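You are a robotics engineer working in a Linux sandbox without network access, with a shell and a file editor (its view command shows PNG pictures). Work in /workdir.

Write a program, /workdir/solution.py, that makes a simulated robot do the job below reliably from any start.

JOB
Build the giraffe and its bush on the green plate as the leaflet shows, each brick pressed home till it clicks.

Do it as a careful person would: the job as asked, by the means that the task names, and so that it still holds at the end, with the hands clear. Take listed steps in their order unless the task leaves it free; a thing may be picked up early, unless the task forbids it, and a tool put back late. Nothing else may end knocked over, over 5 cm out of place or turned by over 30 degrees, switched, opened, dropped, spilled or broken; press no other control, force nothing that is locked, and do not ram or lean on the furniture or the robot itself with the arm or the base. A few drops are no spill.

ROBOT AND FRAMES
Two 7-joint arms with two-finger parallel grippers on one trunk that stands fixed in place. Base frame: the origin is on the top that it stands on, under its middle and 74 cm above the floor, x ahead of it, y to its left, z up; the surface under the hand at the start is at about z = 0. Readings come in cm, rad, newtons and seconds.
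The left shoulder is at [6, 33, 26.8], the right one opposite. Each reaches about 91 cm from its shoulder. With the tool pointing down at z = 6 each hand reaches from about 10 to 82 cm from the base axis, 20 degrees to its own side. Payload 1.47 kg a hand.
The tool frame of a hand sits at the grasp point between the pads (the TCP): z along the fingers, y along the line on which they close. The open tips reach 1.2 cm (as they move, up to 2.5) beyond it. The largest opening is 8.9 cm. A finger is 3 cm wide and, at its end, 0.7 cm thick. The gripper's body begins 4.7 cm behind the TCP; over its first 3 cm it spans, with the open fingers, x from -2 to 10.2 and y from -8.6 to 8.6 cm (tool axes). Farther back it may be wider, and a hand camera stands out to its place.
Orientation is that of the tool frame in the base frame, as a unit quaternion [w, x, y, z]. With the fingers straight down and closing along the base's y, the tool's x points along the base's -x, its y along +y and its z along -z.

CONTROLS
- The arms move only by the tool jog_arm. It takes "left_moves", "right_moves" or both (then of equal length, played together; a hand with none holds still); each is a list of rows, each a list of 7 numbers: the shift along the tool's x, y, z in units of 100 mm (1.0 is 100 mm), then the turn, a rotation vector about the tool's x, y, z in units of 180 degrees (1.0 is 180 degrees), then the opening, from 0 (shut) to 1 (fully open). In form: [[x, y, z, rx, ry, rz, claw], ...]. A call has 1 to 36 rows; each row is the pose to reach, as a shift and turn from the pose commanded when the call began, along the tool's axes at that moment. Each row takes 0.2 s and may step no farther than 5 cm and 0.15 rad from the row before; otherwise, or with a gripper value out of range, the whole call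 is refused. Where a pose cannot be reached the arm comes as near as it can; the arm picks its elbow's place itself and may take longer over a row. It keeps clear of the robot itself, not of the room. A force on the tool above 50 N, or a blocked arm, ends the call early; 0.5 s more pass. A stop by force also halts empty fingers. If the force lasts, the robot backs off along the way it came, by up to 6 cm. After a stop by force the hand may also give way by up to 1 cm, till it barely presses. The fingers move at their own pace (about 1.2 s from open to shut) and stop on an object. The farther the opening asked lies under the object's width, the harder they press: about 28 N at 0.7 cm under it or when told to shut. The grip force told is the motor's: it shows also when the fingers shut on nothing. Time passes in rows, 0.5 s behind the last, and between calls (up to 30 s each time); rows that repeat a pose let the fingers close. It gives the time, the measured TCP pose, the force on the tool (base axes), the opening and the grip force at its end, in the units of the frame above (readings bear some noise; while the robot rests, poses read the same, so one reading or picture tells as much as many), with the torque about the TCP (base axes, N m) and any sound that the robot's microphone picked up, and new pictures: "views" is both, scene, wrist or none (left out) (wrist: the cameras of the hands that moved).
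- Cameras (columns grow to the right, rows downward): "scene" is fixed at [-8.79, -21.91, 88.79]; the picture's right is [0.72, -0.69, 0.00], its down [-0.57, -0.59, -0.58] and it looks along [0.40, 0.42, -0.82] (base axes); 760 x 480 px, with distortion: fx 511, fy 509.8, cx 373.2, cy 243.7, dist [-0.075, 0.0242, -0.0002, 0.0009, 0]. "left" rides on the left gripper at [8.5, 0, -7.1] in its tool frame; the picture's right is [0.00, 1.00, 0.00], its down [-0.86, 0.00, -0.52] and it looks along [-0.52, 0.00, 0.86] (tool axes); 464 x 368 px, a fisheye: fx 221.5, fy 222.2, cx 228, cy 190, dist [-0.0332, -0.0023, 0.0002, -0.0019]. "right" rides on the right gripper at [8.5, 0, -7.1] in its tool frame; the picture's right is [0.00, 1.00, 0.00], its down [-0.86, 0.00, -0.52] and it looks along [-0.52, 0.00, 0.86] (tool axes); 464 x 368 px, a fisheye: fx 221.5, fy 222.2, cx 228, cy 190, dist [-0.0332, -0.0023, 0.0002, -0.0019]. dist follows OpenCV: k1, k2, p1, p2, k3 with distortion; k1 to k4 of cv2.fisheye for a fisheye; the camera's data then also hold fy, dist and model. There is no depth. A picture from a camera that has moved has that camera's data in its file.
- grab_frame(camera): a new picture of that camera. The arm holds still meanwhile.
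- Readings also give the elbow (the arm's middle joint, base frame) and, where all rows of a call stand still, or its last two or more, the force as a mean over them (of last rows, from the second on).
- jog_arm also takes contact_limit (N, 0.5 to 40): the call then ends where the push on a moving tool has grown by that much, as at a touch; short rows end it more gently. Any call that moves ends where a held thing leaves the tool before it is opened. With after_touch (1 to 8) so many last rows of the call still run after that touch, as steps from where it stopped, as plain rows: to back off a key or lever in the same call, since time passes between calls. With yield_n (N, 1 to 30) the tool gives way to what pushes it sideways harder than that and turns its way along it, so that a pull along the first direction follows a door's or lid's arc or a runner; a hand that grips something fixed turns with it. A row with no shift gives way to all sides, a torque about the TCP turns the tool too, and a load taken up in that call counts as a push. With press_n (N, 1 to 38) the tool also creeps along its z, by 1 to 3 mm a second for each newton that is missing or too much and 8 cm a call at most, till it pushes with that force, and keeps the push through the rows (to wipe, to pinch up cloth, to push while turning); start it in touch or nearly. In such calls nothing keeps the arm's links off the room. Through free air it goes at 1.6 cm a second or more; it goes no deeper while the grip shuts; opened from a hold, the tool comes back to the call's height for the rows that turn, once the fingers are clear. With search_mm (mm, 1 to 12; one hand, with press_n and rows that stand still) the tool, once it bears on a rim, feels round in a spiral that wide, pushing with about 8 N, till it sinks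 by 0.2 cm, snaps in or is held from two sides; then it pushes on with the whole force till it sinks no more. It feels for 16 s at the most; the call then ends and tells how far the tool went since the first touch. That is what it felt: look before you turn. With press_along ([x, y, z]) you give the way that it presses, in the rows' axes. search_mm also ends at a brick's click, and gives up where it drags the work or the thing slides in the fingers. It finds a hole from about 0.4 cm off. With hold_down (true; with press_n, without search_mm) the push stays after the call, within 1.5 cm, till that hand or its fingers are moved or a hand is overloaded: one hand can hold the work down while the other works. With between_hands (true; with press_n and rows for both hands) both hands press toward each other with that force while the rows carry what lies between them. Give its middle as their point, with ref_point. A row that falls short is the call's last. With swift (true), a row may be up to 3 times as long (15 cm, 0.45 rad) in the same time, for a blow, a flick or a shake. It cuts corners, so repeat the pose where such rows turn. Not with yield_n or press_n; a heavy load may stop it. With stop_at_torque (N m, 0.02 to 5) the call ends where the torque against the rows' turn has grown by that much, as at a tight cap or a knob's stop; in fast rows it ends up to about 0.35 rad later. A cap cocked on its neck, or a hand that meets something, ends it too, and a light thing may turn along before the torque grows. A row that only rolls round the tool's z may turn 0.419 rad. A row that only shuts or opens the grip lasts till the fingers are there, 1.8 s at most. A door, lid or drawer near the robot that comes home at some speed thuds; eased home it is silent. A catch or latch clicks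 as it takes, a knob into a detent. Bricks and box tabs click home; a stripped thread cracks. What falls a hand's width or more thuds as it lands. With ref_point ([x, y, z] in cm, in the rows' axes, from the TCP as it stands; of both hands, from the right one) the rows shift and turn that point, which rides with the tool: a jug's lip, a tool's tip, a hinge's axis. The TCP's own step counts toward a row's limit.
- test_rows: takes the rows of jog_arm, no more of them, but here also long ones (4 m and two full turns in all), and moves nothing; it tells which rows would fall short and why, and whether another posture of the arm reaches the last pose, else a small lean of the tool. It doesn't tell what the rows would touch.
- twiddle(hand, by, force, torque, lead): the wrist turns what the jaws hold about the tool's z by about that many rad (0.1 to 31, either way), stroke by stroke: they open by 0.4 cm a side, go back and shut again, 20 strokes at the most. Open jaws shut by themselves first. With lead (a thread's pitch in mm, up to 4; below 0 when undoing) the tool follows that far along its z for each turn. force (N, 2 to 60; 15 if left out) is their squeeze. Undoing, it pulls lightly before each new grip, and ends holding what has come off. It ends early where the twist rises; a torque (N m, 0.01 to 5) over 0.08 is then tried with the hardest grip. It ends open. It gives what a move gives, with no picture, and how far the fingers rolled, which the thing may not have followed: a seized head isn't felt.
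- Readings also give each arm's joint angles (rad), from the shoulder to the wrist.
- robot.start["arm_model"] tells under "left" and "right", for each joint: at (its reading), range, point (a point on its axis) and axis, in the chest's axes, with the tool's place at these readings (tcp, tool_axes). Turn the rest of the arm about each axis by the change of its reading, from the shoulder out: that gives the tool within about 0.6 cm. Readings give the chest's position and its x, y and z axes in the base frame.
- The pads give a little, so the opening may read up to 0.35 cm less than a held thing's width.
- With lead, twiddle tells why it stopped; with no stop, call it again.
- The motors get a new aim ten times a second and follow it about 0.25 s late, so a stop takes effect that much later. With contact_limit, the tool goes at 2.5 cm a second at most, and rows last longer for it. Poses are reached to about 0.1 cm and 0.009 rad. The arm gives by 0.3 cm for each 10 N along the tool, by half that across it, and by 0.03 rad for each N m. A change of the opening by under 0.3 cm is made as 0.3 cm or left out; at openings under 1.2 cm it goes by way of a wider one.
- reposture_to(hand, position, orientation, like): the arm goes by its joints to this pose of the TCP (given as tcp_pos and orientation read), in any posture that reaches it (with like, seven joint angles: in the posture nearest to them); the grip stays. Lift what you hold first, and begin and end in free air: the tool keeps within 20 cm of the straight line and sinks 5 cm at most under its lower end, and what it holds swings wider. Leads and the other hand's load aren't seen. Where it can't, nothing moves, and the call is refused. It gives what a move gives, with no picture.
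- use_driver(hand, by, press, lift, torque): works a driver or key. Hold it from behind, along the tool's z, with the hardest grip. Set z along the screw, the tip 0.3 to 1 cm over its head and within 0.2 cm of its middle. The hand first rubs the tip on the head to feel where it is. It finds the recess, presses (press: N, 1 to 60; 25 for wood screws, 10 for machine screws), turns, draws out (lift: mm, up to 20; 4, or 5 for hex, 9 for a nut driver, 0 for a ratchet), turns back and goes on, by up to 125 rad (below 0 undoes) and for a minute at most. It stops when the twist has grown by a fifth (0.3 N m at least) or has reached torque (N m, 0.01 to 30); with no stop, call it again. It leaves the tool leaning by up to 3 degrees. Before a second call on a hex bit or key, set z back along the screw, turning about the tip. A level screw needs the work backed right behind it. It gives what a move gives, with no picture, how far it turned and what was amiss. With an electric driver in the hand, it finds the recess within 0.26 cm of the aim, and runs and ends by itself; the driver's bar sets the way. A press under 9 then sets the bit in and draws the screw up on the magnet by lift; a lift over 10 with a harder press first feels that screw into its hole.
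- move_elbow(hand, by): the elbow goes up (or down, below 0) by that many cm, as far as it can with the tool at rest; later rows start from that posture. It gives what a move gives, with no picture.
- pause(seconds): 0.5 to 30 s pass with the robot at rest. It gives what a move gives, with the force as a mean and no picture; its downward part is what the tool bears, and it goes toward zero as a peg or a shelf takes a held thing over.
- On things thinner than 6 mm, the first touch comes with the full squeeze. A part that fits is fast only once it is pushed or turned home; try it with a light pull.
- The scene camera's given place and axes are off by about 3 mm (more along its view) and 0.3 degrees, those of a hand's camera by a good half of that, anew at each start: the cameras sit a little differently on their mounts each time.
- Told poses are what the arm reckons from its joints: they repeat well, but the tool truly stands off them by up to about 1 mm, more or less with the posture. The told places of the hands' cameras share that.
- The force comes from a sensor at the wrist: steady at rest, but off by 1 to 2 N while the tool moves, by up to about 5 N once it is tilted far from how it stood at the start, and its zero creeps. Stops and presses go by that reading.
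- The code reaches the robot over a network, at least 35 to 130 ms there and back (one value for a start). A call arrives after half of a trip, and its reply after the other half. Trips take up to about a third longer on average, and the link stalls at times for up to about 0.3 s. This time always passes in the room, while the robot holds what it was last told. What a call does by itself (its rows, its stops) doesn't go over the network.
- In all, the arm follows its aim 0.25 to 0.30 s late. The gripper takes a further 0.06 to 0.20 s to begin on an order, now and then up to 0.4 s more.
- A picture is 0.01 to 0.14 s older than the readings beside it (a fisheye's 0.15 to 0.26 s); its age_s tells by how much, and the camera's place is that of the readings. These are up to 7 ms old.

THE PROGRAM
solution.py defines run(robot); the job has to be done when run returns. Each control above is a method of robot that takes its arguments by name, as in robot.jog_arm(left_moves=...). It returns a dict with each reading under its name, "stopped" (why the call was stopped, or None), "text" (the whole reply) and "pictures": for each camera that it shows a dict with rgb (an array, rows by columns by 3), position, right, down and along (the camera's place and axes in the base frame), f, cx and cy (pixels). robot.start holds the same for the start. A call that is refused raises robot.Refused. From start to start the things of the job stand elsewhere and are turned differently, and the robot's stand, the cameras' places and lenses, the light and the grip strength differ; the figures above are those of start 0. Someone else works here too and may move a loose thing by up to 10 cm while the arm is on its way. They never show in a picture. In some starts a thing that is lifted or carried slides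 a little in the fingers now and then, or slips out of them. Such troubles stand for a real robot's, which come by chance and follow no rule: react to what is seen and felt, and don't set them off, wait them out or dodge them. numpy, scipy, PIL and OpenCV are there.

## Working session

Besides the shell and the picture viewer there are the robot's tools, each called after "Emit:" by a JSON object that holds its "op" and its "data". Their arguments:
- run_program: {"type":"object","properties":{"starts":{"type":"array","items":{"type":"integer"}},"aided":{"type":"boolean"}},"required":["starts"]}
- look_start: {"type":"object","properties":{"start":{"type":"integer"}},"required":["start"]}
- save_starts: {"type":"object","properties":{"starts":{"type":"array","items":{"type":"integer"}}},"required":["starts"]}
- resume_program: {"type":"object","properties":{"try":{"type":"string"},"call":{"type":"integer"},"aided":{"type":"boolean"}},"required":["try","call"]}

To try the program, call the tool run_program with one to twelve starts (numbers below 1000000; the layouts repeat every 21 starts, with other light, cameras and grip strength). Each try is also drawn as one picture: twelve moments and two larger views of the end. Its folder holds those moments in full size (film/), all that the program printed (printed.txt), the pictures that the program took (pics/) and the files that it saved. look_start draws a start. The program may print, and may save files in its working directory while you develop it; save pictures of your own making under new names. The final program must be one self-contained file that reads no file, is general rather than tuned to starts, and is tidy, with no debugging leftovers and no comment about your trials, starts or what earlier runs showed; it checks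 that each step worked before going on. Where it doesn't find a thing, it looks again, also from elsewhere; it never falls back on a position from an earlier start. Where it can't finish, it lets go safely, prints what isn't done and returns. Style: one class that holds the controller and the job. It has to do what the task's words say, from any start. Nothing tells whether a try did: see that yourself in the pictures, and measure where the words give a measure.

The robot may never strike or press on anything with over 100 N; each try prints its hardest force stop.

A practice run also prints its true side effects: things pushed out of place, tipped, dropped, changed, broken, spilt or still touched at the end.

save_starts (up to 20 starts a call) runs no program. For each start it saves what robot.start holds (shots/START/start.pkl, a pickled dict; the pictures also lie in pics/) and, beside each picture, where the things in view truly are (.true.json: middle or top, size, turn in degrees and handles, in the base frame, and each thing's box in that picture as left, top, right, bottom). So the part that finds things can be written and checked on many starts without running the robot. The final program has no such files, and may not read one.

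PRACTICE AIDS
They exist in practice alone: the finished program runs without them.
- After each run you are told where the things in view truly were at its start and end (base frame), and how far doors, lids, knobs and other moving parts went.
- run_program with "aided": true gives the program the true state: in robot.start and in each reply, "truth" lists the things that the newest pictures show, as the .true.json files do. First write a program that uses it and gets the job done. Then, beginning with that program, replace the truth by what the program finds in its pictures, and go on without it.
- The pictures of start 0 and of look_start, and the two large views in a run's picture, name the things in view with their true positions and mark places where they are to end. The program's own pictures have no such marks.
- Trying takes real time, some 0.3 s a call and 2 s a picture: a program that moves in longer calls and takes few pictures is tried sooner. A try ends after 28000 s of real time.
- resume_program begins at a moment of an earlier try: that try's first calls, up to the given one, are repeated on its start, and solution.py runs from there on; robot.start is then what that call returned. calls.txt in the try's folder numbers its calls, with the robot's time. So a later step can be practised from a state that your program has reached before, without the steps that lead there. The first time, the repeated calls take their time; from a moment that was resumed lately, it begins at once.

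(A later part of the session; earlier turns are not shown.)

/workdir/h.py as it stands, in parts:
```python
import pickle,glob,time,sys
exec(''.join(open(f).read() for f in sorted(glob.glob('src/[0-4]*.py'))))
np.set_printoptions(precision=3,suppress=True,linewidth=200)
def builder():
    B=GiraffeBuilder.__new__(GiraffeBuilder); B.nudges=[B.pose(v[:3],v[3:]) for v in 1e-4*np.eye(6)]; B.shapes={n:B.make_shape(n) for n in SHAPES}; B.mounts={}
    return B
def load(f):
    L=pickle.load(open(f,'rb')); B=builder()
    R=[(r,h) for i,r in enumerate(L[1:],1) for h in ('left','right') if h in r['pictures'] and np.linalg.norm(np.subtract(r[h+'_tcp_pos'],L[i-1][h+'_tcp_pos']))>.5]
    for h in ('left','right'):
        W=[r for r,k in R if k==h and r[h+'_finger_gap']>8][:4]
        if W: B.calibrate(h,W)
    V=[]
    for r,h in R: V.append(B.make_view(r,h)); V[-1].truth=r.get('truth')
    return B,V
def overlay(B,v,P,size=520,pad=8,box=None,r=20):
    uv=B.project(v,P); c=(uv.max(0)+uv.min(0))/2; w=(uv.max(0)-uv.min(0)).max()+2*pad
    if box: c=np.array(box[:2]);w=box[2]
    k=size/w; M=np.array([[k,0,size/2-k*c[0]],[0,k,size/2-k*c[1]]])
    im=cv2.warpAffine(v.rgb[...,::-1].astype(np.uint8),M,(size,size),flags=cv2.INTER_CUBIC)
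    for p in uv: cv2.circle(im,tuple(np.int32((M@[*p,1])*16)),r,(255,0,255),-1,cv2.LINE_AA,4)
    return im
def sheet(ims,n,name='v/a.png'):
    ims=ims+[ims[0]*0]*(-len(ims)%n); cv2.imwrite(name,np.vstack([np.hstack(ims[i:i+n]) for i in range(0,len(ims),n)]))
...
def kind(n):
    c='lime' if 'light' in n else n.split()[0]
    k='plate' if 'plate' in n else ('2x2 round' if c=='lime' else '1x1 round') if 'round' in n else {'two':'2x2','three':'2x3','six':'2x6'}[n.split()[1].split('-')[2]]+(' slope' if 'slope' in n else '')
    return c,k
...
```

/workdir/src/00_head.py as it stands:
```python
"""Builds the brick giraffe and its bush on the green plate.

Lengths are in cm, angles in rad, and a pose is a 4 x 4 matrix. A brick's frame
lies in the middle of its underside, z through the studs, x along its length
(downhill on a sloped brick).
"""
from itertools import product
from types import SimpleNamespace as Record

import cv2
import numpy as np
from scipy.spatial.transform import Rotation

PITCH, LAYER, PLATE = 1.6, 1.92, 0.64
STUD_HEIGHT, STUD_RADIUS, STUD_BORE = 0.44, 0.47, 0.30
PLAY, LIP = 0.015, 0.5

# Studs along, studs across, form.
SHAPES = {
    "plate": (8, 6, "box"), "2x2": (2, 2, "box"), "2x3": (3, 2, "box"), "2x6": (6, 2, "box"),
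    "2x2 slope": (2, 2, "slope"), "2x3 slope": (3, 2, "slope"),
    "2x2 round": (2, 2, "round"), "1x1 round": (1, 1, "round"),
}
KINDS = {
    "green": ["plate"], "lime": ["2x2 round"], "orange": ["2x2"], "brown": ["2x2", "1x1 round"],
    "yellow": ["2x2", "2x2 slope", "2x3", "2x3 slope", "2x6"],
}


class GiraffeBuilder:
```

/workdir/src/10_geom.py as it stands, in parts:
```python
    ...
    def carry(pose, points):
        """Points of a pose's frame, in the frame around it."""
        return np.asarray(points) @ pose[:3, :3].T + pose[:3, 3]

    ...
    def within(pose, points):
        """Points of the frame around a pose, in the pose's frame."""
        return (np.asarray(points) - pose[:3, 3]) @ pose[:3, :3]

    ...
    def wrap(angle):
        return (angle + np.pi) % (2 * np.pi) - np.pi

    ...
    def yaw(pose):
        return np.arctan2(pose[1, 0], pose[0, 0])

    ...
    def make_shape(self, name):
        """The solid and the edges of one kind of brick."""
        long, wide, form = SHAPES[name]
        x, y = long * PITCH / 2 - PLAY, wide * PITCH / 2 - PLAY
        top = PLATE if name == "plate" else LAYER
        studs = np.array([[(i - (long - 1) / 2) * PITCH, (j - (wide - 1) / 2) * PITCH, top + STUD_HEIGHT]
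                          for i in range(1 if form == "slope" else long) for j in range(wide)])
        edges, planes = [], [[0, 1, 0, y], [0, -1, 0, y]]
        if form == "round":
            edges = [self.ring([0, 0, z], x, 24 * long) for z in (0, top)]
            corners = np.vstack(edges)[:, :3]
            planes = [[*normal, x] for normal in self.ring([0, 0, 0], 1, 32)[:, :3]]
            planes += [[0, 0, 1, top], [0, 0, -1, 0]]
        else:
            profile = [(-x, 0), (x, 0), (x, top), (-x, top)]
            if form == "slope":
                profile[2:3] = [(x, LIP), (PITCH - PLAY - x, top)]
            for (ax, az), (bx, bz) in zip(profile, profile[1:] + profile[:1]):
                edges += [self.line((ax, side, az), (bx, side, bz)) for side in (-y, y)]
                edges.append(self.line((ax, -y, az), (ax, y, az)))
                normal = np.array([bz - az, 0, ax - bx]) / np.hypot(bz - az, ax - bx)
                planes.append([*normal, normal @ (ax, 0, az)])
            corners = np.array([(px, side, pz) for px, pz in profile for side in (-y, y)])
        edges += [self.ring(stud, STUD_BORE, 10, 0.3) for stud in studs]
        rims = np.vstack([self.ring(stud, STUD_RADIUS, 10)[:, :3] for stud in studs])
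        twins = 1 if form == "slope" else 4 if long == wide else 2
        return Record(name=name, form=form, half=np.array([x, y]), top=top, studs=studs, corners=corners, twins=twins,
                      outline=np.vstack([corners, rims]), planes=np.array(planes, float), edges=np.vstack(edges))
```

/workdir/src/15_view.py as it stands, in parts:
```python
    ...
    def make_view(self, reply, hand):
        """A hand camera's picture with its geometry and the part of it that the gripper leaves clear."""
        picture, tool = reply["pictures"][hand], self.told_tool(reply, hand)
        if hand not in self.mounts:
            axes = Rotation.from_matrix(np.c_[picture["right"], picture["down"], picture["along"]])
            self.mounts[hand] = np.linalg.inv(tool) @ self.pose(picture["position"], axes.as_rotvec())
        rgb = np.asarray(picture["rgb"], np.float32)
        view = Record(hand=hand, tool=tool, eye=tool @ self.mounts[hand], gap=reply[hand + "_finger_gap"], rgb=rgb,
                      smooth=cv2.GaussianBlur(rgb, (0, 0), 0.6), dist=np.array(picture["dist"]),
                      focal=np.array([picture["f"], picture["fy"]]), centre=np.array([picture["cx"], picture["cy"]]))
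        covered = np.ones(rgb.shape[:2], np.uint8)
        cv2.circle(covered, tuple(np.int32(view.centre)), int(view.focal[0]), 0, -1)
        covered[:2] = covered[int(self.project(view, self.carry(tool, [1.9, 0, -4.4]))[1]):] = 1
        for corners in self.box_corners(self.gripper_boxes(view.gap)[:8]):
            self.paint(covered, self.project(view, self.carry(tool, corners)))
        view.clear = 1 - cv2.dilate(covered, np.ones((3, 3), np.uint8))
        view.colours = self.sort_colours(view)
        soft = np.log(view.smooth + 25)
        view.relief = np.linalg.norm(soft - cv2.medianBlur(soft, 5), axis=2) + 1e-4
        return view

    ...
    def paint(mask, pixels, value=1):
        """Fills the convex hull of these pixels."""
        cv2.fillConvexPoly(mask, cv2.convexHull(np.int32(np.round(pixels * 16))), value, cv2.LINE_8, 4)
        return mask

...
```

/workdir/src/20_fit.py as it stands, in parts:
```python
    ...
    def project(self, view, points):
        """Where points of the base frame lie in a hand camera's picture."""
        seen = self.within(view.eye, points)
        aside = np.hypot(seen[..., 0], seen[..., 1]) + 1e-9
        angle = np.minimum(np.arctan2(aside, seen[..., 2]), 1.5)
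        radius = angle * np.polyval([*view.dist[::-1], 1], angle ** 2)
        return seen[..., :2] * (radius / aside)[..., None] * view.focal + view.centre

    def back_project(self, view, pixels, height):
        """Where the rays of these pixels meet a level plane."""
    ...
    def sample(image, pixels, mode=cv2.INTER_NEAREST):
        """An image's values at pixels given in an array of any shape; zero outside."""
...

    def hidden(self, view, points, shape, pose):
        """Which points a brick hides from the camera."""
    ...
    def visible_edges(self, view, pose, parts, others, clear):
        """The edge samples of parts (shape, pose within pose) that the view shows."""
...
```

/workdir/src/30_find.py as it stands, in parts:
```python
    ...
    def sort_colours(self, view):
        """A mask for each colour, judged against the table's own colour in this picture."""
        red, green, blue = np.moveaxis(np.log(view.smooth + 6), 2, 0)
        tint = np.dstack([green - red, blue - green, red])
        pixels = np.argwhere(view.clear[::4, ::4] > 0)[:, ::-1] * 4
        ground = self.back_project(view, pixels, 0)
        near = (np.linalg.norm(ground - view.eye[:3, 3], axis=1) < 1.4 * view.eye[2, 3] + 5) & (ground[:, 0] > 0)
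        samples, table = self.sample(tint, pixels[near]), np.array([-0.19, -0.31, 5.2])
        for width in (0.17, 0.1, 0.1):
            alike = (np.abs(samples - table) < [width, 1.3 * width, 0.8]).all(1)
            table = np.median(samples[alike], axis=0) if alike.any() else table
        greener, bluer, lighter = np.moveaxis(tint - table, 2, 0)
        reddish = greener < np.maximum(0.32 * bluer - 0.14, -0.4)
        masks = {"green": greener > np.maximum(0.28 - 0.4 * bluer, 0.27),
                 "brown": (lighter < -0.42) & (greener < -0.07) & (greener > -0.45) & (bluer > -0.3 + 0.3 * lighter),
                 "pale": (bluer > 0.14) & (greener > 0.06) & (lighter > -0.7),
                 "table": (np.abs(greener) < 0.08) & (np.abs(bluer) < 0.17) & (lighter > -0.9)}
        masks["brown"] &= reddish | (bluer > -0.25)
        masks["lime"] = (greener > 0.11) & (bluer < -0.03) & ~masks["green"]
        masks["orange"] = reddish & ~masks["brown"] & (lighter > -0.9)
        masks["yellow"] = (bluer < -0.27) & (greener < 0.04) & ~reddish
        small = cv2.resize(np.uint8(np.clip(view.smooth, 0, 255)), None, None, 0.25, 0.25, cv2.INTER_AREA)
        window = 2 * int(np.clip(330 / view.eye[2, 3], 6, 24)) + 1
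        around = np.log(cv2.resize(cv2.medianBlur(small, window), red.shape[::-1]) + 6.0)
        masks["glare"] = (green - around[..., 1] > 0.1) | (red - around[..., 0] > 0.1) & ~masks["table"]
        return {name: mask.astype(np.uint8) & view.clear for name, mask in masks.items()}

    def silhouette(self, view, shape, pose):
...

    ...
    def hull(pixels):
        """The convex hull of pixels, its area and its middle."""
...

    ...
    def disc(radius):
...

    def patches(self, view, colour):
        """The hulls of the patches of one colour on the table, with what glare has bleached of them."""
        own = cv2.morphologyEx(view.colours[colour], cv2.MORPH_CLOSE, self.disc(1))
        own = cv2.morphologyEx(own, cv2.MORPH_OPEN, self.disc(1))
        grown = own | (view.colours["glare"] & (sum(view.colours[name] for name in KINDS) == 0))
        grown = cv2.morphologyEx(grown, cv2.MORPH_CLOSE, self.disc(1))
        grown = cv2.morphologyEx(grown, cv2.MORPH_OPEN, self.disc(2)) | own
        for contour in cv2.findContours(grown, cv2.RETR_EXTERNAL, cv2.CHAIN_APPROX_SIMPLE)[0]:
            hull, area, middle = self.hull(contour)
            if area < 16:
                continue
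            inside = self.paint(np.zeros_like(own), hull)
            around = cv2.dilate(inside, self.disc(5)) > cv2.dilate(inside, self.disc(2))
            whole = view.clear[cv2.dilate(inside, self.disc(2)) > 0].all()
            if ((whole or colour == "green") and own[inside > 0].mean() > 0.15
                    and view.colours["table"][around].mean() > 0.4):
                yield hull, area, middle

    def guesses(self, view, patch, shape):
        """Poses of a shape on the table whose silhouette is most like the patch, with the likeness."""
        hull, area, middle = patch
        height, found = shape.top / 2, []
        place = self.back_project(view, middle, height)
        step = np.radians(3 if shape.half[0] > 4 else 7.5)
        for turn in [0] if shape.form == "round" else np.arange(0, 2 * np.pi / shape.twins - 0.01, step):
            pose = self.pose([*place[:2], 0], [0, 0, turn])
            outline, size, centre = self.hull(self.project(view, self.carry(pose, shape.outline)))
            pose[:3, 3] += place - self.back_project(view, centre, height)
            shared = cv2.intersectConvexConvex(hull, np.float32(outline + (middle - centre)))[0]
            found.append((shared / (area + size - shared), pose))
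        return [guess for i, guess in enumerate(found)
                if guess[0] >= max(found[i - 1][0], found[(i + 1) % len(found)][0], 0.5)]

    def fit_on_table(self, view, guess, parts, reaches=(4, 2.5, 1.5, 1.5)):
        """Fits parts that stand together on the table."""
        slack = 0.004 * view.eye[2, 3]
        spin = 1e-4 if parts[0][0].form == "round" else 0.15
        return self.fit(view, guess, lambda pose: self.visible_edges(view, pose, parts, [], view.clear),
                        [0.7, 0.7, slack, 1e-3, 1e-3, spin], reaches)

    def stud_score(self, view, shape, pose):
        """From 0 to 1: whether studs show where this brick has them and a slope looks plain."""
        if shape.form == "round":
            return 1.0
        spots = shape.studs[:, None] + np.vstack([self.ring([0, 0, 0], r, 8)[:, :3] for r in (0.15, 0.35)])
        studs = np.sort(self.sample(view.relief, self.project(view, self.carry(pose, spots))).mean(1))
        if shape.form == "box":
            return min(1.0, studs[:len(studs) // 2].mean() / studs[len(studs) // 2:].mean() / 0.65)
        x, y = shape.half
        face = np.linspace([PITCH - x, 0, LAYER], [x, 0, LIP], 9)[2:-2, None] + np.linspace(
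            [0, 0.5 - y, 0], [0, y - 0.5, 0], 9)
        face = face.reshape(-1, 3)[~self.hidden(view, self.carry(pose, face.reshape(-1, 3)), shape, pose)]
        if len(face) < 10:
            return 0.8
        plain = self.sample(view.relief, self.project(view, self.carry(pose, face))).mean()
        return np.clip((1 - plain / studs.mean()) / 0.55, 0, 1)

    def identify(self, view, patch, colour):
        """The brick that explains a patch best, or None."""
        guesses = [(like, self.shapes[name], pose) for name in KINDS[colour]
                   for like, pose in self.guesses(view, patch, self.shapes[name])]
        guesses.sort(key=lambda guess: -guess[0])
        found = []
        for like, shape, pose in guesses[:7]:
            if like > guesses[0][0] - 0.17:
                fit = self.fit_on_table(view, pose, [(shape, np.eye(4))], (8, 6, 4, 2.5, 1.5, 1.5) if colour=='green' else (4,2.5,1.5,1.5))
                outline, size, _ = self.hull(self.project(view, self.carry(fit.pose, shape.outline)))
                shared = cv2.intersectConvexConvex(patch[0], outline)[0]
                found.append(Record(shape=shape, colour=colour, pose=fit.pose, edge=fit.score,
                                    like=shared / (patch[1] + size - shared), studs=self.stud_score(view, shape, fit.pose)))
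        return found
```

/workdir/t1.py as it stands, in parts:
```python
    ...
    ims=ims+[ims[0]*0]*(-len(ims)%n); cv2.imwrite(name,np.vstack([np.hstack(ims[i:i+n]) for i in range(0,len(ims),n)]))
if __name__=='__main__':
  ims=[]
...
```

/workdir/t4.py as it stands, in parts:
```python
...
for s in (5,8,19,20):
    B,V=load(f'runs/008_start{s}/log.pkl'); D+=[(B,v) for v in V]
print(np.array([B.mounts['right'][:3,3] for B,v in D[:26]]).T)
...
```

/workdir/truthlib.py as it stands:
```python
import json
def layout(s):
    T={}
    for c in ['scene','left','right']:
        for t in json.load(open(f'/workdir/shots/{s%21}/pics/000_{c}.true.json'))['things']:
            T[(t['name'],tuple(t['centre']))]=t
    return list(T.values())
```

View /workdir/v/a.png

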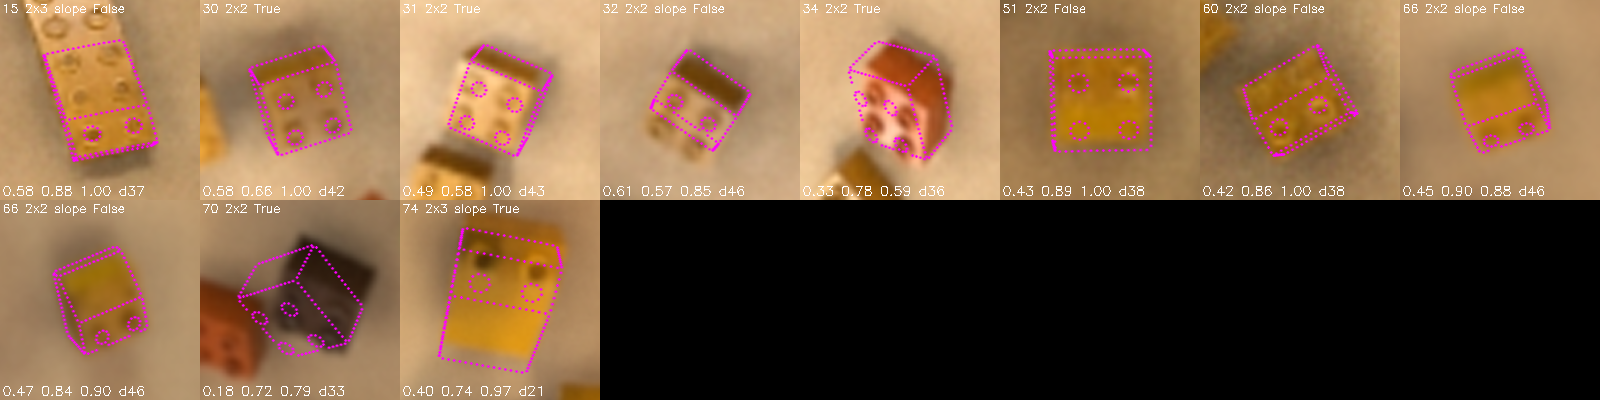

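```bash
cd /workdir && python - <<'E'
s=open('src/30_find.py').read()
a=s.index('        small = cv2.resize'); b=s.index('        return {name: mask.astype')
s=s[:a]+s[b:]
a=s.index('    def patches'); b=s.index('    def guesses')
s=s[:a]+'''    def patches(self, view, colour):
        """The hulls of the patches of one colour that have table around them."""
        own = cv2.morphologyEx(view.colours[colour], cv2.MORPH_CLOSE, self.disc(1))
        own = cv2.morphologyEx(own, cv2.MORPH_OPEN, self.disc(1))
        for contour in cv2.findContours(own, cv2.RETR_EXTERNAL, cv2.CHAIN_APPROX_SIMPLE)[0]:
            patch = self.hull(contour)
            if patch[1] >= 16:
                around = self.fringe(self.paint(np.zeros_like(own), patch[0])) & (view.clear > 0)
                if view.colours["table"][around].sum() > 0.3 * around.sum():
                    yield patch

    def fringe(self, mask):
        return cv2.dilate(mask, self.disc(5)) > cv2.dilate(mask, self.disc(2))

'''+s[b:]
a=s.index('    def identify')
s=s[:a]+'''    def sighting(self, view, colour, shape, guess):
        """A brick fitted from a guess, with its merit as an account of the picture."""
        fit = self.fit_on_table(view, guess, [(shape, np.eye(4))])
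        inside = self.silhouette(view, shape, fit.pose)
        around, own = self.fringe(inside), view.colours[colour] > 0
        inside = inside > 0
        merit = 0.0
        if fit.score > 0.36 and view.clear[inside].mean() > 0.85 and own[inside].mean() > 0.15:
            bleached = ~own & (view.smooth[..., 0] > np.percentile(view.smooth[..., 0][around], 40))
            fill = own[inside].mean() + 0.75 * bleached[inside].mean()
            merit = fit.score + fill - own[around].mean() + 0.3 * self.stud_score(view, shape, fit.pose)
        pose = self.pose([*fit.pose[:2, 3], 0], [0, 0, self.yaw(fit.pose)])
        return Record(colour=colour, shape=shape, pose=pose, merit=merit, edge=fit.score, range=self.range(view, pose))

    @staticmethod
    def range(view, pose):
        return np.linalg.norm(pose[:3, 3] - view.eye[:3, 3])

    def overlap(self, one, other):
        """Whether two bricks on the table would share their room."""
        middles = self.within(one.pose, self.carry(other.pose, np.vstack([other.shape.studs, [0, 0, 0]])))
        return (np.abs(middles[:, :2]) < one.shape.half + 0.2).all(1).any()

    def in_sight(self, view, shape, pose):
        """Whether the view shows the place of a brick, clear of the gripper and the model."""
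        points = self.carry(pose, shape.corners)
        free = self.sample(view.clear, self.project(view, points)) > 0
        for part, place in self.standing():
            free &= ~self.hidden(view, points, part, place)
        return free.mean() > 0.7

    def note_bricks(self, view, within=55):
        """Brings the list of loose bricks up to date with what a view shows within that range."""
        found = []
        for old in list(self.bricks):
            distance = self.range(view, old.pose)
            if distance > within or not self.in_sight(view, old.shape, old.pose):
                continue
            if view.colours[old.colour][self.silhouette(view, old.shape, old.pose) > 0].mean() < 0.06:
                self.bricks.remove(old)
            elif distance < old.range + 5:
                kin = [self.shapes[name] for name in KINDS[old.colour] if SHAPES[name][:2] == SHAPES[old.shape.name][:2]]
                turns = 4 if old.shape.half[0] == old.shape.half[1] else 2
                for shape in kin:
                    for turn in np.arange(turns // shape.twins) * 2 * np.pi / turns:
                        found.append(self.sighting(view, old.colour, shape, old.pose @ self.pose(turn=[0, 0, turn])))
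                        found[-1].merit += 0.05 * (shape is old.shape and turn == 0)
        for colour in ("yellow", "orange", "brown", "lime"):
            for patch in self.patches(view, colour):
                if np.linalg.norm(self.back_project(view, patch[2], 1) - view.eye[:3, 3]) < within:
                    guesses = sorted(((like, name, pose) for name in KINDS[colour]
                                      for like, pose in self.guesses(view, patch, self.shapes[name])),
                                     key=lambda guess: -guess[0])
                    found += [self.sighting(view, colour, self.shapes[name], pose)
                              for like, name, pose in guesses[:6] if like > guesses[0][0] - 0.17]
        taken = []
        for new in sorted(found, key=lambda brick: -brick.merit):
            if new.merit > 1.3 and self.is_loose(new) and not any(self.overlap(new, other) for other in taken):
                taken.append(new)
                rivals = [old for old in self.bricks if self.overlap(new, old)]
                if all(new.range < old.range + 5 for old in rivals):
                    self.bricks = [old for old in self.bricks if not any(old is rival for rival in rivals)] + [new]
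        return taken
'''
open('src/30_find.py','w').write(s)
s=open('h.py').read()
s=s.replace("B.mounts={}","B.mounts={}; B.bricks=[]; B.placed=[]; B.plate=None")
s=s.replace("def builder():","if not hasattr(GiraffeBuilder,'standing'): GiraffeBuilder.standing=lambda s:[]; GiraffeBuilder.is_loose=lambda s,b:True\ndef builder():")
open('h.py','w').write(s)
E
sed -i 's/self.bricks.remove(old)/self.bricks = [brick for brick in self.bricks if brick is not old]/' src/30_find.py
cat > t5.py <<'E'
from h import *
def report(B,s,found=None):
    T=[t for t in layout(s) if 'brick' in t['name']]; out=[]; used=set(); dp=[]
    for b in B.bricks if found is None else found:
        i=int(np.argmin([np.hypot(*(b.pose[:2,3]-t['centre'][:2])) for t in T])); t=T[i]; d=np.hypot(*(b.pose[:2,3]-t['centre'][:2]))
        dy=abs(np.degrees(B.wrap((B.yaw(b.pose)-np.radians(t['yaw']))*b.shape.twins))/b.shape.twins)
        tag=f'{b.colour} {b.shape.name} {b.pose[:2,3].round(1)} m{b.merit:.2f} e{b.edge:.2f} r{b.range:.0f}'
        if d>2.5: out.append(('horn ' if b.shape.name=='1x1 round' else 'EXTRA ')+tag); continue
        used.add(i); dp.append((d,b.merit))
        if kind(t['name'])!=(b.colour,b.shape.name) or (dy>6 and b.shape.name!='1x1 round') or d>.5: out.append(f'WRONG {tag} true {kind(t["name"])} d{d:.1f} dy{dy:.0f}')
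    if found is None: out+=[f'MISS {t["name"]} {t["centre"]}' for i,t in enumerate(T) if i not in used]
    return out,np.array(dp)
if __name__=='__main__':
  for s in (5,8,19,20):
    B,V=load(f'runs/008_start{s}/log.pkl'); t0=time.time()
    for v in V:
        if v.tool[2,3]>20: B.note_bricks(v)
    o,dp=report(B,s); print(s,time.time()-t0,dp.max(0),dp.min(0),*o,sep='\n  ')
    for v in V:
        if v.tool[2,3]<20: B.note_bricks(v,32)
    o,dp=report(B,s); print(s,time.time()-t0,*o,sep='\n  ')
E
python t5.py
```

```text
5
  3.450373888015747
  [2.365 2.089]
  [0.045 1.606]
  horn brown 1x1 round [40.7 31.7] m1.56 e0.74 r41
  horn brown 1x1 round [38.2 36.8] m1.55 e0.70 r44
  WRONG yellow 2x3 slope [ 24.6 -13.3] m1.81 e0.58 r37 true ('yellow', '2x6') d2.4 dy2
5
  6.371292591094971
  WRONG yellow 2x3 [ 24.5 -13.3] m1.78 e0.68 r23 true ('yellow', '2x6') d2.5 dy0
  horn brown 1x1 round [38.3 37.1] m1.84 e0.76 r30
  horn brown 1x1 round [40.8 32. ] m1.83 e0.76 r29
  WRONG yellow 2x2 [22.9 -3.6] m1.73 e0.60 r26 true ('yellow', '2x3') d0.8 dy2
8
  2.9163007736206055
  [0.322 2.05 ]
  [0.125 1.519]
  WRONG yellow 2x2 [18.2 53. ] m1.73 e0.63 r48 true ('yellow', '2x2') d0.2 dy6
  horn brown 1x1 round [33.6 32.2] m1.46 e0.54 r43
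  horn brown 1x1 round [29.6 31.9] m1.32 e0.49 r45
  WRONG lime 2x2 round [23.3 32.6] m1.86 e0.67 r48 true ('lime', '2x2 round') d0.2 dy8
8
  5.57137393951416
  WRONG yellow 2x2 [18.2 53. ] m1.73 e0.63 r48 true ('yellow', '2x2') d0.2 dy6
  WRONG orange 2x2 [17.4 36.1] m1.46 e0.39 r27 true ('orange', '2x2') d0.5 dy23
  WRONG lime 2x2 round [23.1 32.6] m1.98 e0.65 r19 true ('lime', '2x2 round') d0.0 dy8
  horn brown 1x1 round [33.5 32. ] m1.89 e0.69 r22
  horn brown 1x1 round [29.6 32. ] m1.80 e0.60 r20
19
  3.8128304481506348
  [0.343 2.072]
  [0.145 1.712]
  horn brown 1x1 round [64.9 43. ] m1.48 e0.42 r51
  WRONG yellow 2x2 slope [18.7 12.3] m1.71 e0.42 r38 true ('yellow', '2x2') d0.3 dy179
  horn brown 1x1 round [38.5 -1.9] m1.70 e0.64 r40
  horn brown 1x1 round [31.1 -7.3] m1.40 e0.52 r40
19
  6.775027751922607
  horn brown 1x1 round [64.9 43. ] m1.48 e0.42 r51
  EXTRA yellow 2x2 [ 17.5 -40.1] m1.88 e0.62 r29
  WRONG yellow 2x2 slope [37.7  3.2] m1.76 e0.54 r24 true ('yellow', '2x2 slope') d0.1 dy90
  horn brown 1x1 round [31.3 -7.3] m1.63 e0.62 r24
  horn brown 1x1 round [38.6 -1.9] m1.46 e0.56 r26
  MISS yellow two-by-six brick [17.7, -43.0, 1.2]
20
  3.1853644847869873
  [0.393 2.005]
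  [0.097 1.333]
  WRONG yellow 2x2 slope [15.8 48. ] m1.66 e0.50 r49 true ('yellow', '2x2') d0.1 dy1
  WRONG brown 2x2 [17.4 33.1] m1.33 e0.46 r56 true ('brown', '2x2') d0.3 dy14
20
  5.967300176620483
  WRONG yellow 2x2 slope [15.8 48. ] m1.66 e0.50 r49 true ('yellow', '2x2') d0.1 dy1
  horn brown 1x1 round [31.4 39.2] m1.95 e0.80 r26
```

```bash
cd /workdir && python - <<'E'
s=open('src/00_head.py').read()
s=s.replace('''

class GiraffeBuilder:''','''
# The leaflet's steps in their order: colour, kind, middle on the plate (in studs), layer, quarter turns.
STEPS = [
    ("lime", "2x2 round", 0, -2, 0, 0), ("brown", "2x2", -2, 1, 0, 0), ("brown", "2x2", 2, 1, 0, 0),
    ("yellow", "2x2", -2, 1, 1, 0), ("yellow", "2x2", 2, 1, 1, 0),
    ("yellow", "2x6", 0, 1, 2, 0),
    ("yellow", "2x2 slope", -2, 1, 3, 2), ("orange", "2x2", 0, 1, 3, 0), ("yellow", "2x2", 2, 1, 3, 0),
    ("yellow", "2x2 slope", 0, 1, 4, 2), ("orange", "2x2", 2, 1, 4, 0),
    ("yellow", "2x2", 2, 1, 5, 0), ("orange", "2x2", 2, 1, 6, 0),
    ("yellow", "2x3", 2.5, 1, 7, 0),
    ("yellow", "2x3 slope", 2.5, 1, 8, 0),
    ("brown", "1x1 round", 1.5, 0.5, 9, 0), ("brown", "1x1 round", 1.5, 1.5, 9, 0),
]
LEAFLET_WIDTH, LEAFLET_DEPTH, LEAFLET_RIDGE, LEAFLET_HEIGHT = 42.0, 19.3, 14.4, 26.5

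SHOULDERS = {"left": np.array([6.0, 33.0, 0.0]), "right": np.array([6.0, -33.0, 0.0])}
SIDES = {"left": 1, "right": -1}
FULL_GAP, MAX_TWIST = 8.89, 2.85
SURVEY_HEIGHT, PICK_HOVER, PLACE_HOVER, PLACE_NEAR = 32.0, 6.5, 4.2, 0.75
ARM_GIVE = 0.03


class GiraffeBuilder:
    def __init__(self, robot):
        self.robot, self.reply = robot, robot.start
        self.nudges = [self.pose(nudge[:3], nudge[3:]) for nudge in 1e-4 * np.eye(6)]
        self.shapes = {name: self.make_shape(name) for name in SHAPES}
        self.slots = [Record(colour=colour, shape=self.shapes[name],
                             place=self.pose([x * PITCH, y * PITCH, PLATE + layer * LAYER], [0, 0, turns * np.pi / 2]))
                      for colour, name, x, y, layer, turns in STEPS]
        self.mounts = {}  # each hand camera's pose in its tool frame
        self.gaps = {hand: FULL_GAP for hand in SIDES}  # the openings last asked for
        self.hand = None  # the hand at work; the other one is parked
        self.held = None  # the brick in that hand, with its pose in the tool frame
        self.plate = None  # the plate's pose
        self.built = []  # the slots that are filled
        self.bricks = []  # the loose bricks
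        self.leaflet = None  # the pose of the middle of its front edge, x pointing behind it
        self.table = np.zeros((0, 2))  # places where things were found, so that there is table between them
''')
open('src/00_head.py','w').write(s)

s=open('src/10_geom.py').read()
a=s.index('        return Record(name=name')
s=s[:a]+'''        edges = np.vstack(edges)
        return Record(name=name, form=form, half=np.array([x, y]), top=top, twins=twins, studs=studs, edges=edges,
                      corners=corners, outline=np.vstack([corners, rims]), planes=np.array(planes, float),
                      skin=np.vstack([corners, rims[::2], edges[edges[:, 6] == 1][::2, :3]]))

'''
s=s.replace('''    @staticmethod
    def line(''','''    def spun(self, pose, angle):
        """A pose turned about its own z."""
        return pose @ self.pose(turn=[0, 0, angle])

    def raised(self, pose, height):
        return self.pose([0, 0, height]) @ pose

    def flat(self, pose):
        """A pose set level on the table."""
        return self.pose([*pose[:2, 3], 0], [0, 0, self.yaw(pose)])

    @staticmethod
    def between(start, goal):
        """The shift and the rotation vector from one pose to another, in the first one's axes."""
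        change = np.linalg.inv(start) @ goal
        return change[:3, 3], Rotation.from_matrix(change[:3, :3]).as_rotvec()

    @staticmethod
    def line(''')
open('src/10_geom.py','w').write(s)

s=open('src/30_find.py').read()
a=s.index('    def guesses'); b=s.index('    def stud_score'); c=s.index('    def sighting')
s=s[:a]+'''    def guesses(self, view, patch, shape):
        """Poses of a shape on the table whose silhouette is most like the patch, with the likeness."""
        hull, area, middle = patch
        height, found = shape.top / 2, []
        place = self.back_project(view, middle, height)
        step = np.radians(3 if shape.half[0] > 4 else 7.5)
        for turn in [0] if shape.form == "round" else np.arange(0, 2 * np.pi / shape.twins - 0.01, step):
            pose = self.pose([*place[:2], 0], [0, 0, turn])
            outline, size, centre = self.hull(self.project(view, self.carry(pose, shape.outline)))
            pose[:3, 3] += place - self.back_project(view, centre, height)
            shared = cv2.intersectConvexConvex(hull, np.float32(outline + (middle - centre)))[0]
            found.append((shared / (area + size - shared), pose))
        if shape.name == "2x2 round" and found[0][0] > 0.45:
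            return [(found[0][0], self.spun(found[0][1], turn * np.pi / 10)) for turn in range(5)]
        return [guess for i, guess in enumerate(found)
                if guess[0] >= max(found[i - 1][0], found[(i + 1) % len(found)][0], 0.45)]

    def fit_on_table(self, view, guess, parts, reaches):
        """Fits parts that stand together on the table."""
        spread = [0.7, 0.7, 0.004 * view.eye[2, 3], 2e-3, 2e-3, 0.2 if len(parts[0][0].studs) > 1 else 1e-4]
        return self.fit(view, guess, lambda pose: self.visible_edges(view, pose, parts, [], view.clear), spread, reaches)

'''+s[b:c]+'''    def sighting(self, view, colour, shape, guess):
        """A brick fitted from a guess, with its merit as an account of the picture."""
        fit = self.fit_on_table(view, guess, [(shape, np.eye(4))], (4, 2.5, 1.5, 1.5))
        inside = self.silhouette(view, shape, fit.pose)
        around, own = self.fringe(inside), view.colours[colour] > 0
        inside, merit = inside > 0, 0.0
        if fit.score > 0.38 and view.clear[inside].mean() > 0.85 and own[inside].mean() > 0.15:
            bleached = ~own & (view.smooth[..., 0] > np.percentile(view.smooth[..., 0][around], 40))
            merit = (fit.score + own[inside].mean() + 0.75 * bleached[inside].mean() + 0.04 * shape.half[0]
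                     - (own | (view.clear == 0))[around].mean() + 0.3 * self.stud_score(view, shape, fit.pose))
        return Record(colour=colour, shape=shape, pose=self.flat(fit.pose), merit=merit, seen=1,
                      range=self.range(view, fit.pose), clock=view.clock)

    @staticmethod
    def range(view, pose):
        return np.linalg.norm(pose[:3, 3] - view.eye[:3, 3])

    def overlap(self, one, other):
        """Whether two bricks on the table would share their room."""
        return any((np.abs(self.within(a.pose, self.carry(b.pose, np.vstack([b.shape.studs, [0, 0, 0]])))[:, :2])
                    < a.shape.half + 0.2).all(1).any() for a, b in ((one, other), (other, one)))

    def in_sight(self, view, shape, pose):
        """The share of a thing's outline that lies in the clear part of a view."""
        return self.sample(view.clear, self.project(view, self.carry(pose, shape.outline))).mean()

    def without(self, view, parts):
        """A view with these parts (shape, pose) blanked out."""
        covered = np.zeros_like(view.clear)
        for shape, pose in parts:
            covered |= self.silhouette(view, shape, pose)
        clear = view.clear & (1 - cv2.dilate(covered, self.disc(3)))
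        colours = {name: mask & clear for name, mask in view.colours.items()}
        return Record(**{**vars(view), "clear": clear, "colours": colours})

    def is_on_table(self, pose):
        """Whether a loose thing can stand there."""
        if self.leaflet is not None:
            behind, aside, _ = self.within(self.leaflet, pose[:3, 3])
            if behind > 0 and abs(aside) < LEAFLET_WIDTH / 2:
                return False
        return pose[0, 3] > -8 and min(np.hypot(*(pose[:3, 3] - foot)[:2]) for foot in SHOULDERS.values()) > 6.5

    def forget(self, bricks):
        self.bricks = [brick for brick in self.bricks if not any(brick is gone for gone in bricks)]

    def second_guesses(self, view, old):
        """New sightings of a known brick: as it was, and as any brick with the same footprint."""
        turns = 4 if old.shape.half[0] == old.shape.half[1] else 2
        for shape in (self.shapes[name] for name in KINDS[old.colour]):
            if (shape.half == old.shape.half).all():
                for turn in range(turns // shape.twins):
                    new = self.sighting(view, old.colour, shape, self.spun(old.pose, turn * 2 * np.pi / turns))
                    new.merit += 0.05 * (shape is old.shape and turn == 0)
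                    yield new

    def note_bricks(self, view):
        """Brings the list of loose bricks up to date with what a view shows well."""
        view, limit, found = self.without(view, self.standing()), 1.42 * view.eye[2, 3] + 2, []
        for old in self.bricks:
            if self.range(view, old.pose) < limit and self.in_sight(view, old.shape, old.pose) > 0.85:
                if view.colours[old.colour][self.silhouette(view, old.shape, old.pose) > 0].mean() < 0.06:
                    self.forget([old])
                elif self.range(view, old.pose) < old.range + 6:
                    found += self.second_guesses(view, old)
        for colour in ("yellow", "orange", "brown", "lime"):
            for patch in self.patches(view, colour):
                if np.linalg.norm(self.back_project(view, patch[2], 1) - view.eye[:3, 3]) < limit:
                    guesses = sorted(((like, name, pose) for name in KINDS[colour]
                                      for like, pose in self.guesses(view, patch, self.shapes[name])),
                                     key=lambda guess: -guess[0])
                    found += [self.sighting(view, colour, self.shapes[name], pose)
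                              for like, name, pose in guesses[:6] if like > guesses[0][0] - 0.17]
        taken = []
        for new in sorted(found, key=lambda brick: -brick.merit):
            if new.merit > 1.3 and self.is_on_table(new.pose) and not any(self.overlap(new, other) for other in taken):
                taken.append(new)
                rivals = [old for old in self.bricks if self.overlap(new, old)]
                for old in rivals:
                    old.seen = new.seen = max(new.seen, old.seen + 1)
                if all(new.range < old.range + 6 for old in rivals):
                    self.forget(rivals)
                    self.bricks.append(new)

    def model(self):
        """The plate and what is built on it, as (shape, pose on the plate)."""
        return [(self.shapes["plate"], np.eye(4))] + [(slot.shape, slot.place) for slot in self.built]

    def standing(self):
        return [] if self.plate is None else [(shape, self.plate @ place) for shape, place in self.model()]

    def model_fit(self, view, guess, reaches):
        """The model fitted from a guess; green outside its plate counts against it."""
        fit = self.fit_on_table(view, guess, self.model(), reaches)
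        plate = self.silhouette(view, self.shapes["plate"], fit.pose)
        green = view.colours["green"] > 0
        inside = (green & (plate > 0)).sum()
        if fit.count < 60 or inside < 0.12 * (plate & view.clear).sum():
            fit.score = 0.0
        fit.score -= (green & (cv2.dilate(plate, self.disc(12)) > cv2.dilate(plate, self.disc(2)))).sum() / (inside + 1)
        return fit

    def find_model(self, view):
        """The best fit of the model in a view, where it was or wherever green shows; None if there is none."""
        wide = (10, 7, 4, 2.5, 1.5, 1.5)
        fits = [] if self.plate is None else [self.model_fit(view, self.plate, wide[2:])]
        if not fits or fits[0].score < 0.58:
            guesses = [] if self.plate is None else [self.plate]
            for patch in self.patches(view, "green"):
                for _, pose in sorted(self.guesses(view, patch, self.shapes["plate"]), key=lambda g: -g[0])[:2]:
                    guesses += [pose, self.spun(pose, np.pi)] if self.built else [pose]
            fits += [self.model_fit(view, guess, wide) for guess in guesses if self.is_on_table(guess)]
        best = max(fits, key=lambda fit: fit.score, default=None)
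        if best is None or best.score < 0.45:
            return None
        if not self.built and self.plate is not None and best.pose[:2, 0] @ self.plate[:2, 0] < 0:
            best.pose = self.spun(best.pose, np.pi)
        return best

    def find_leaflet(self, views):
        """The pose of the leaflet's front edge: paper behind it, table before it and at its ends."""
        cell = 0.5
        x, y = np.meshgrid(np.arange(15, 85, cell), np.arange(-80, 80, cell), indexing="ij")
        ground = np.dstack([x, y, 0 * x])
        paper, table, seen = (np.zeros(x.shape, np.float32) for _ in range(3))
        for view in views:
            pixels = self.project(view, ground)
            near = np.linalg.norm(ground - view.eye[:3, 3], axis=2) < 70
            paper += near * self.sample(view.colours["pale"], pixels)
            table += near * self.sample(view.colours["table"], pixels)
            seen += near * self.sample(view.clear, pixels)
        evidence = np.where(table > 0.3 * seen, -1, paper / np.maximum(seen, 1)).astype(np.float32)
        span = np.arange(-27, 27.1, cell)
        around = np.dstack([*np.meshgrid(span, span, indexing="ij"), np.zeros((len(span),) * 2)])
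        best = (250, None)
        for turn in np.radians(np.arange(-40, 41, 2)):
            behind, aside, _ = np.moveaxis(self.within(self.pose(turn=[0, 0, turn]), around), 2, 0)
            inner = (behind > 0) & (np.abs(aside) < LEAFLET_WIDTH / 2)
            band = (np.abs(behind) < 3) & (np.abs(aside) < LEAFLET_WIDTH / 2 + 4)
            match = cv2.filter2D(evidence, -1, np.float32(band * (2 * inner - 1)), borderType=cv2.BORDER_CONSTANT)
            match -= 0.5 * cv2.filter2D(np.maximum(-evidence, 0), -1, np.float32(band), borderType=cv2.BORDER_CONSTANT)
            if match.max() > best[0]:
                best = (match.max(), self.pose(ground.reshape(-1, 3)[match.argmax()], [0, 0, turn]))
        return best[1]
'''
open('src/30_find.py','w').write(s)
s=open('src/15_view.py').read()
s=s.replace('view = Record(hand=hand, tool=tool, eye=tool @ self.mounts[hand], gap=reply[hand + "_finger_gap"], rgb=rgb,','view = Record(tool=tool, eye=tool @ self.mounts[hand], gap=reply[hand + "_finger_gap"], clock=reply["clock"],')
open('src/15_view.py','w').write(s)
s=open('h.py').read()
a=s.index('if not hasattr'); b=s.index('def load')
s=s[:a]+'def builder(): return GiraffeBuilder(Record(start=None))\n'+s[b:]
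s=s.replace("V[-1].truth=r.get('truth')","V[-1].truth=r.get('truth'); V[-1].rgb=r['pictures'][h]['rgb']")
s=s.replace("src/[0-4]*.py","src/[0-7]*.py")
open('h.py','w').write(s)
E
cat > t7.py <<'E'
from h import *
from t5 import report
ims=[]
for s in (5,8,19,20):
    B,V=load(f'runs/008_start{s}/log.pkl'); t0=time.time(); S=[v for v in V if v.tool[2,3]>20]
    B.leaflet=B.find_leaflet(S); print(s,time.time()-t0,B.leaflet[:3,3],np.degrees(B.yaw(B.leaflet)),B.carry(B.leaflet,[LEAFLET_DEPTH/2,0,0]))
    F=[B.find_model(v) for v in V]; print([None if f is None else (round(float(f.score),2),*f.pose[:3,3].round(2).tolist()) for f in F],time.time()-t0)
    P=B.carry(B.leaflet,np.vstack([B.line(a,b,step=1)[:,:3] for a,b in (((0,-21,0),(0,21,0)),((0,-21,0),(14.4,-21,26.5)),((0,21,0),(14.4,21,26.5)))]))
    ims+=[overlay(B,S[i],P,size=380,box=(228,190,460)) for i in (2,5)]
sheet(ims,4)
E
sed -i 's/ e{b.edge:.2f}/ n{b.seen}/' t5.py; python t7.py
```

```text
5 0.3229634761810303 [46.5 20.   0. ] -8.0 [56.056 18.657  0.   ]
[None, (0.67, 25.5, 16.51, -0.03), (0.67, 25.6, 16.51, 0.01), (0.71, 25.62, 16.56, -0.12), (0.83, 25.53, 16.51, -0.0), (0.85, 25.51, 16.49, 0.01), (0.86, 25.51, 16.51, 0.03), (0.86, 25.52, 16.5, 0.02), None, None, (0.52, 25.42, 16.31, -0.03), (0.68, 25.39, 16.37, -0.09), (0.73, 25.5, 16.58, -0.04), (0.8, 25.54, 16.55, 0.01), (0.75, 25.48, 16.54, 0.01), (0.81, 25.53, 16.53, 0.02), (0.8, 25.51, 16.52, 0.05), (0.68, 25.41, 16.56, -0.01)] 1.8148658275604248
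8 0.32204461097717285 [41.5 11.5  0. ] 2.0 [51.144 11.837  0.   ]
[None, (0.49, 26.07, 21.46, -0.02), (0.59, 26.11, 21.23, -0.15), (0.55, 26.05, 21.13, -0.14), (0.72, 26.0, 21.27, -0.07), (0.74, 25.26, 20.87, 0.0), (0.8, 20.67, 18.22, 0.03), (0.73, 20.65, 18.23, -0.06), None, None, (0.54, 20.7, 18.83, -0.0), (0.57, 20.59, 18.51, -0.05), (0.64, 20.49, 18.36, -0.07), (0.65, 20.67, 18.28, -0.01), (0.7, 20.65, 18.23, 0.02), (0.78, 20.69, 18.23, 0.02), (0.81, 20.63, 18.18, 0.04), (0.67, 20.53, 18.27, 0.01)] 1.8378417491912842
19 0.31707096099853516 [ 43.  -27.5   0. ] 4.0 [ 52.626 -26.827   0.   ]
[None, (0.51, 22.46, -21.64, 0.0), (0.55, 22.58, -20.99, -0.08), (0.68, 22.8, -20.98, -0.08), (0.78, 22.84, -20.97, -0.06), (0.8, 22.85, -21.03, -0.02), (0.84, 22.87, -20.98, -0.01), (0.85, 22.9, -21.03, -0.01), None, None, (0.53, 22.94, -20.67, 0.03), (0.56, 22.68, -20.94, -0.15), (0.52, 22.7, -21.13, -0.08), (0.75, 22.82, -21.04, -0.06), (0.77, 22.88, -21.06, -0.01), (0.76, 22.92, -21.01, -0.02), (0.75, 22.89, -21.14, -0.03), None] 1.8421835899353027
20 0.3393065929412842 [42.  8.  0.] 8.0 [51.556  9.343  0.   ]
[None, None, (0.56, 29.54, 20.53, -0.14), (0.48, 29.5, 20.13, -0.04), (0.62, 29.36, 20.43, -0.15), (0.66, 29.37, 20.4, -0.06), (0.67, 29.33, 20.48, -0.09), (0.62, 29.34, 20.47, -0.06), None, None, (0.69, 29.97, 21.09, -0.02), (0.81, 29.49, 20.91, 0.04), None, (0.82, 29.51, 20.45, 0.0), (0.81, 29.54, 20.45, 0.02), (0.83, 29.44, 20.42, 0.04), (0.86, 29.44, 20.49, 0.02), None] 1.7622144222259521
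```

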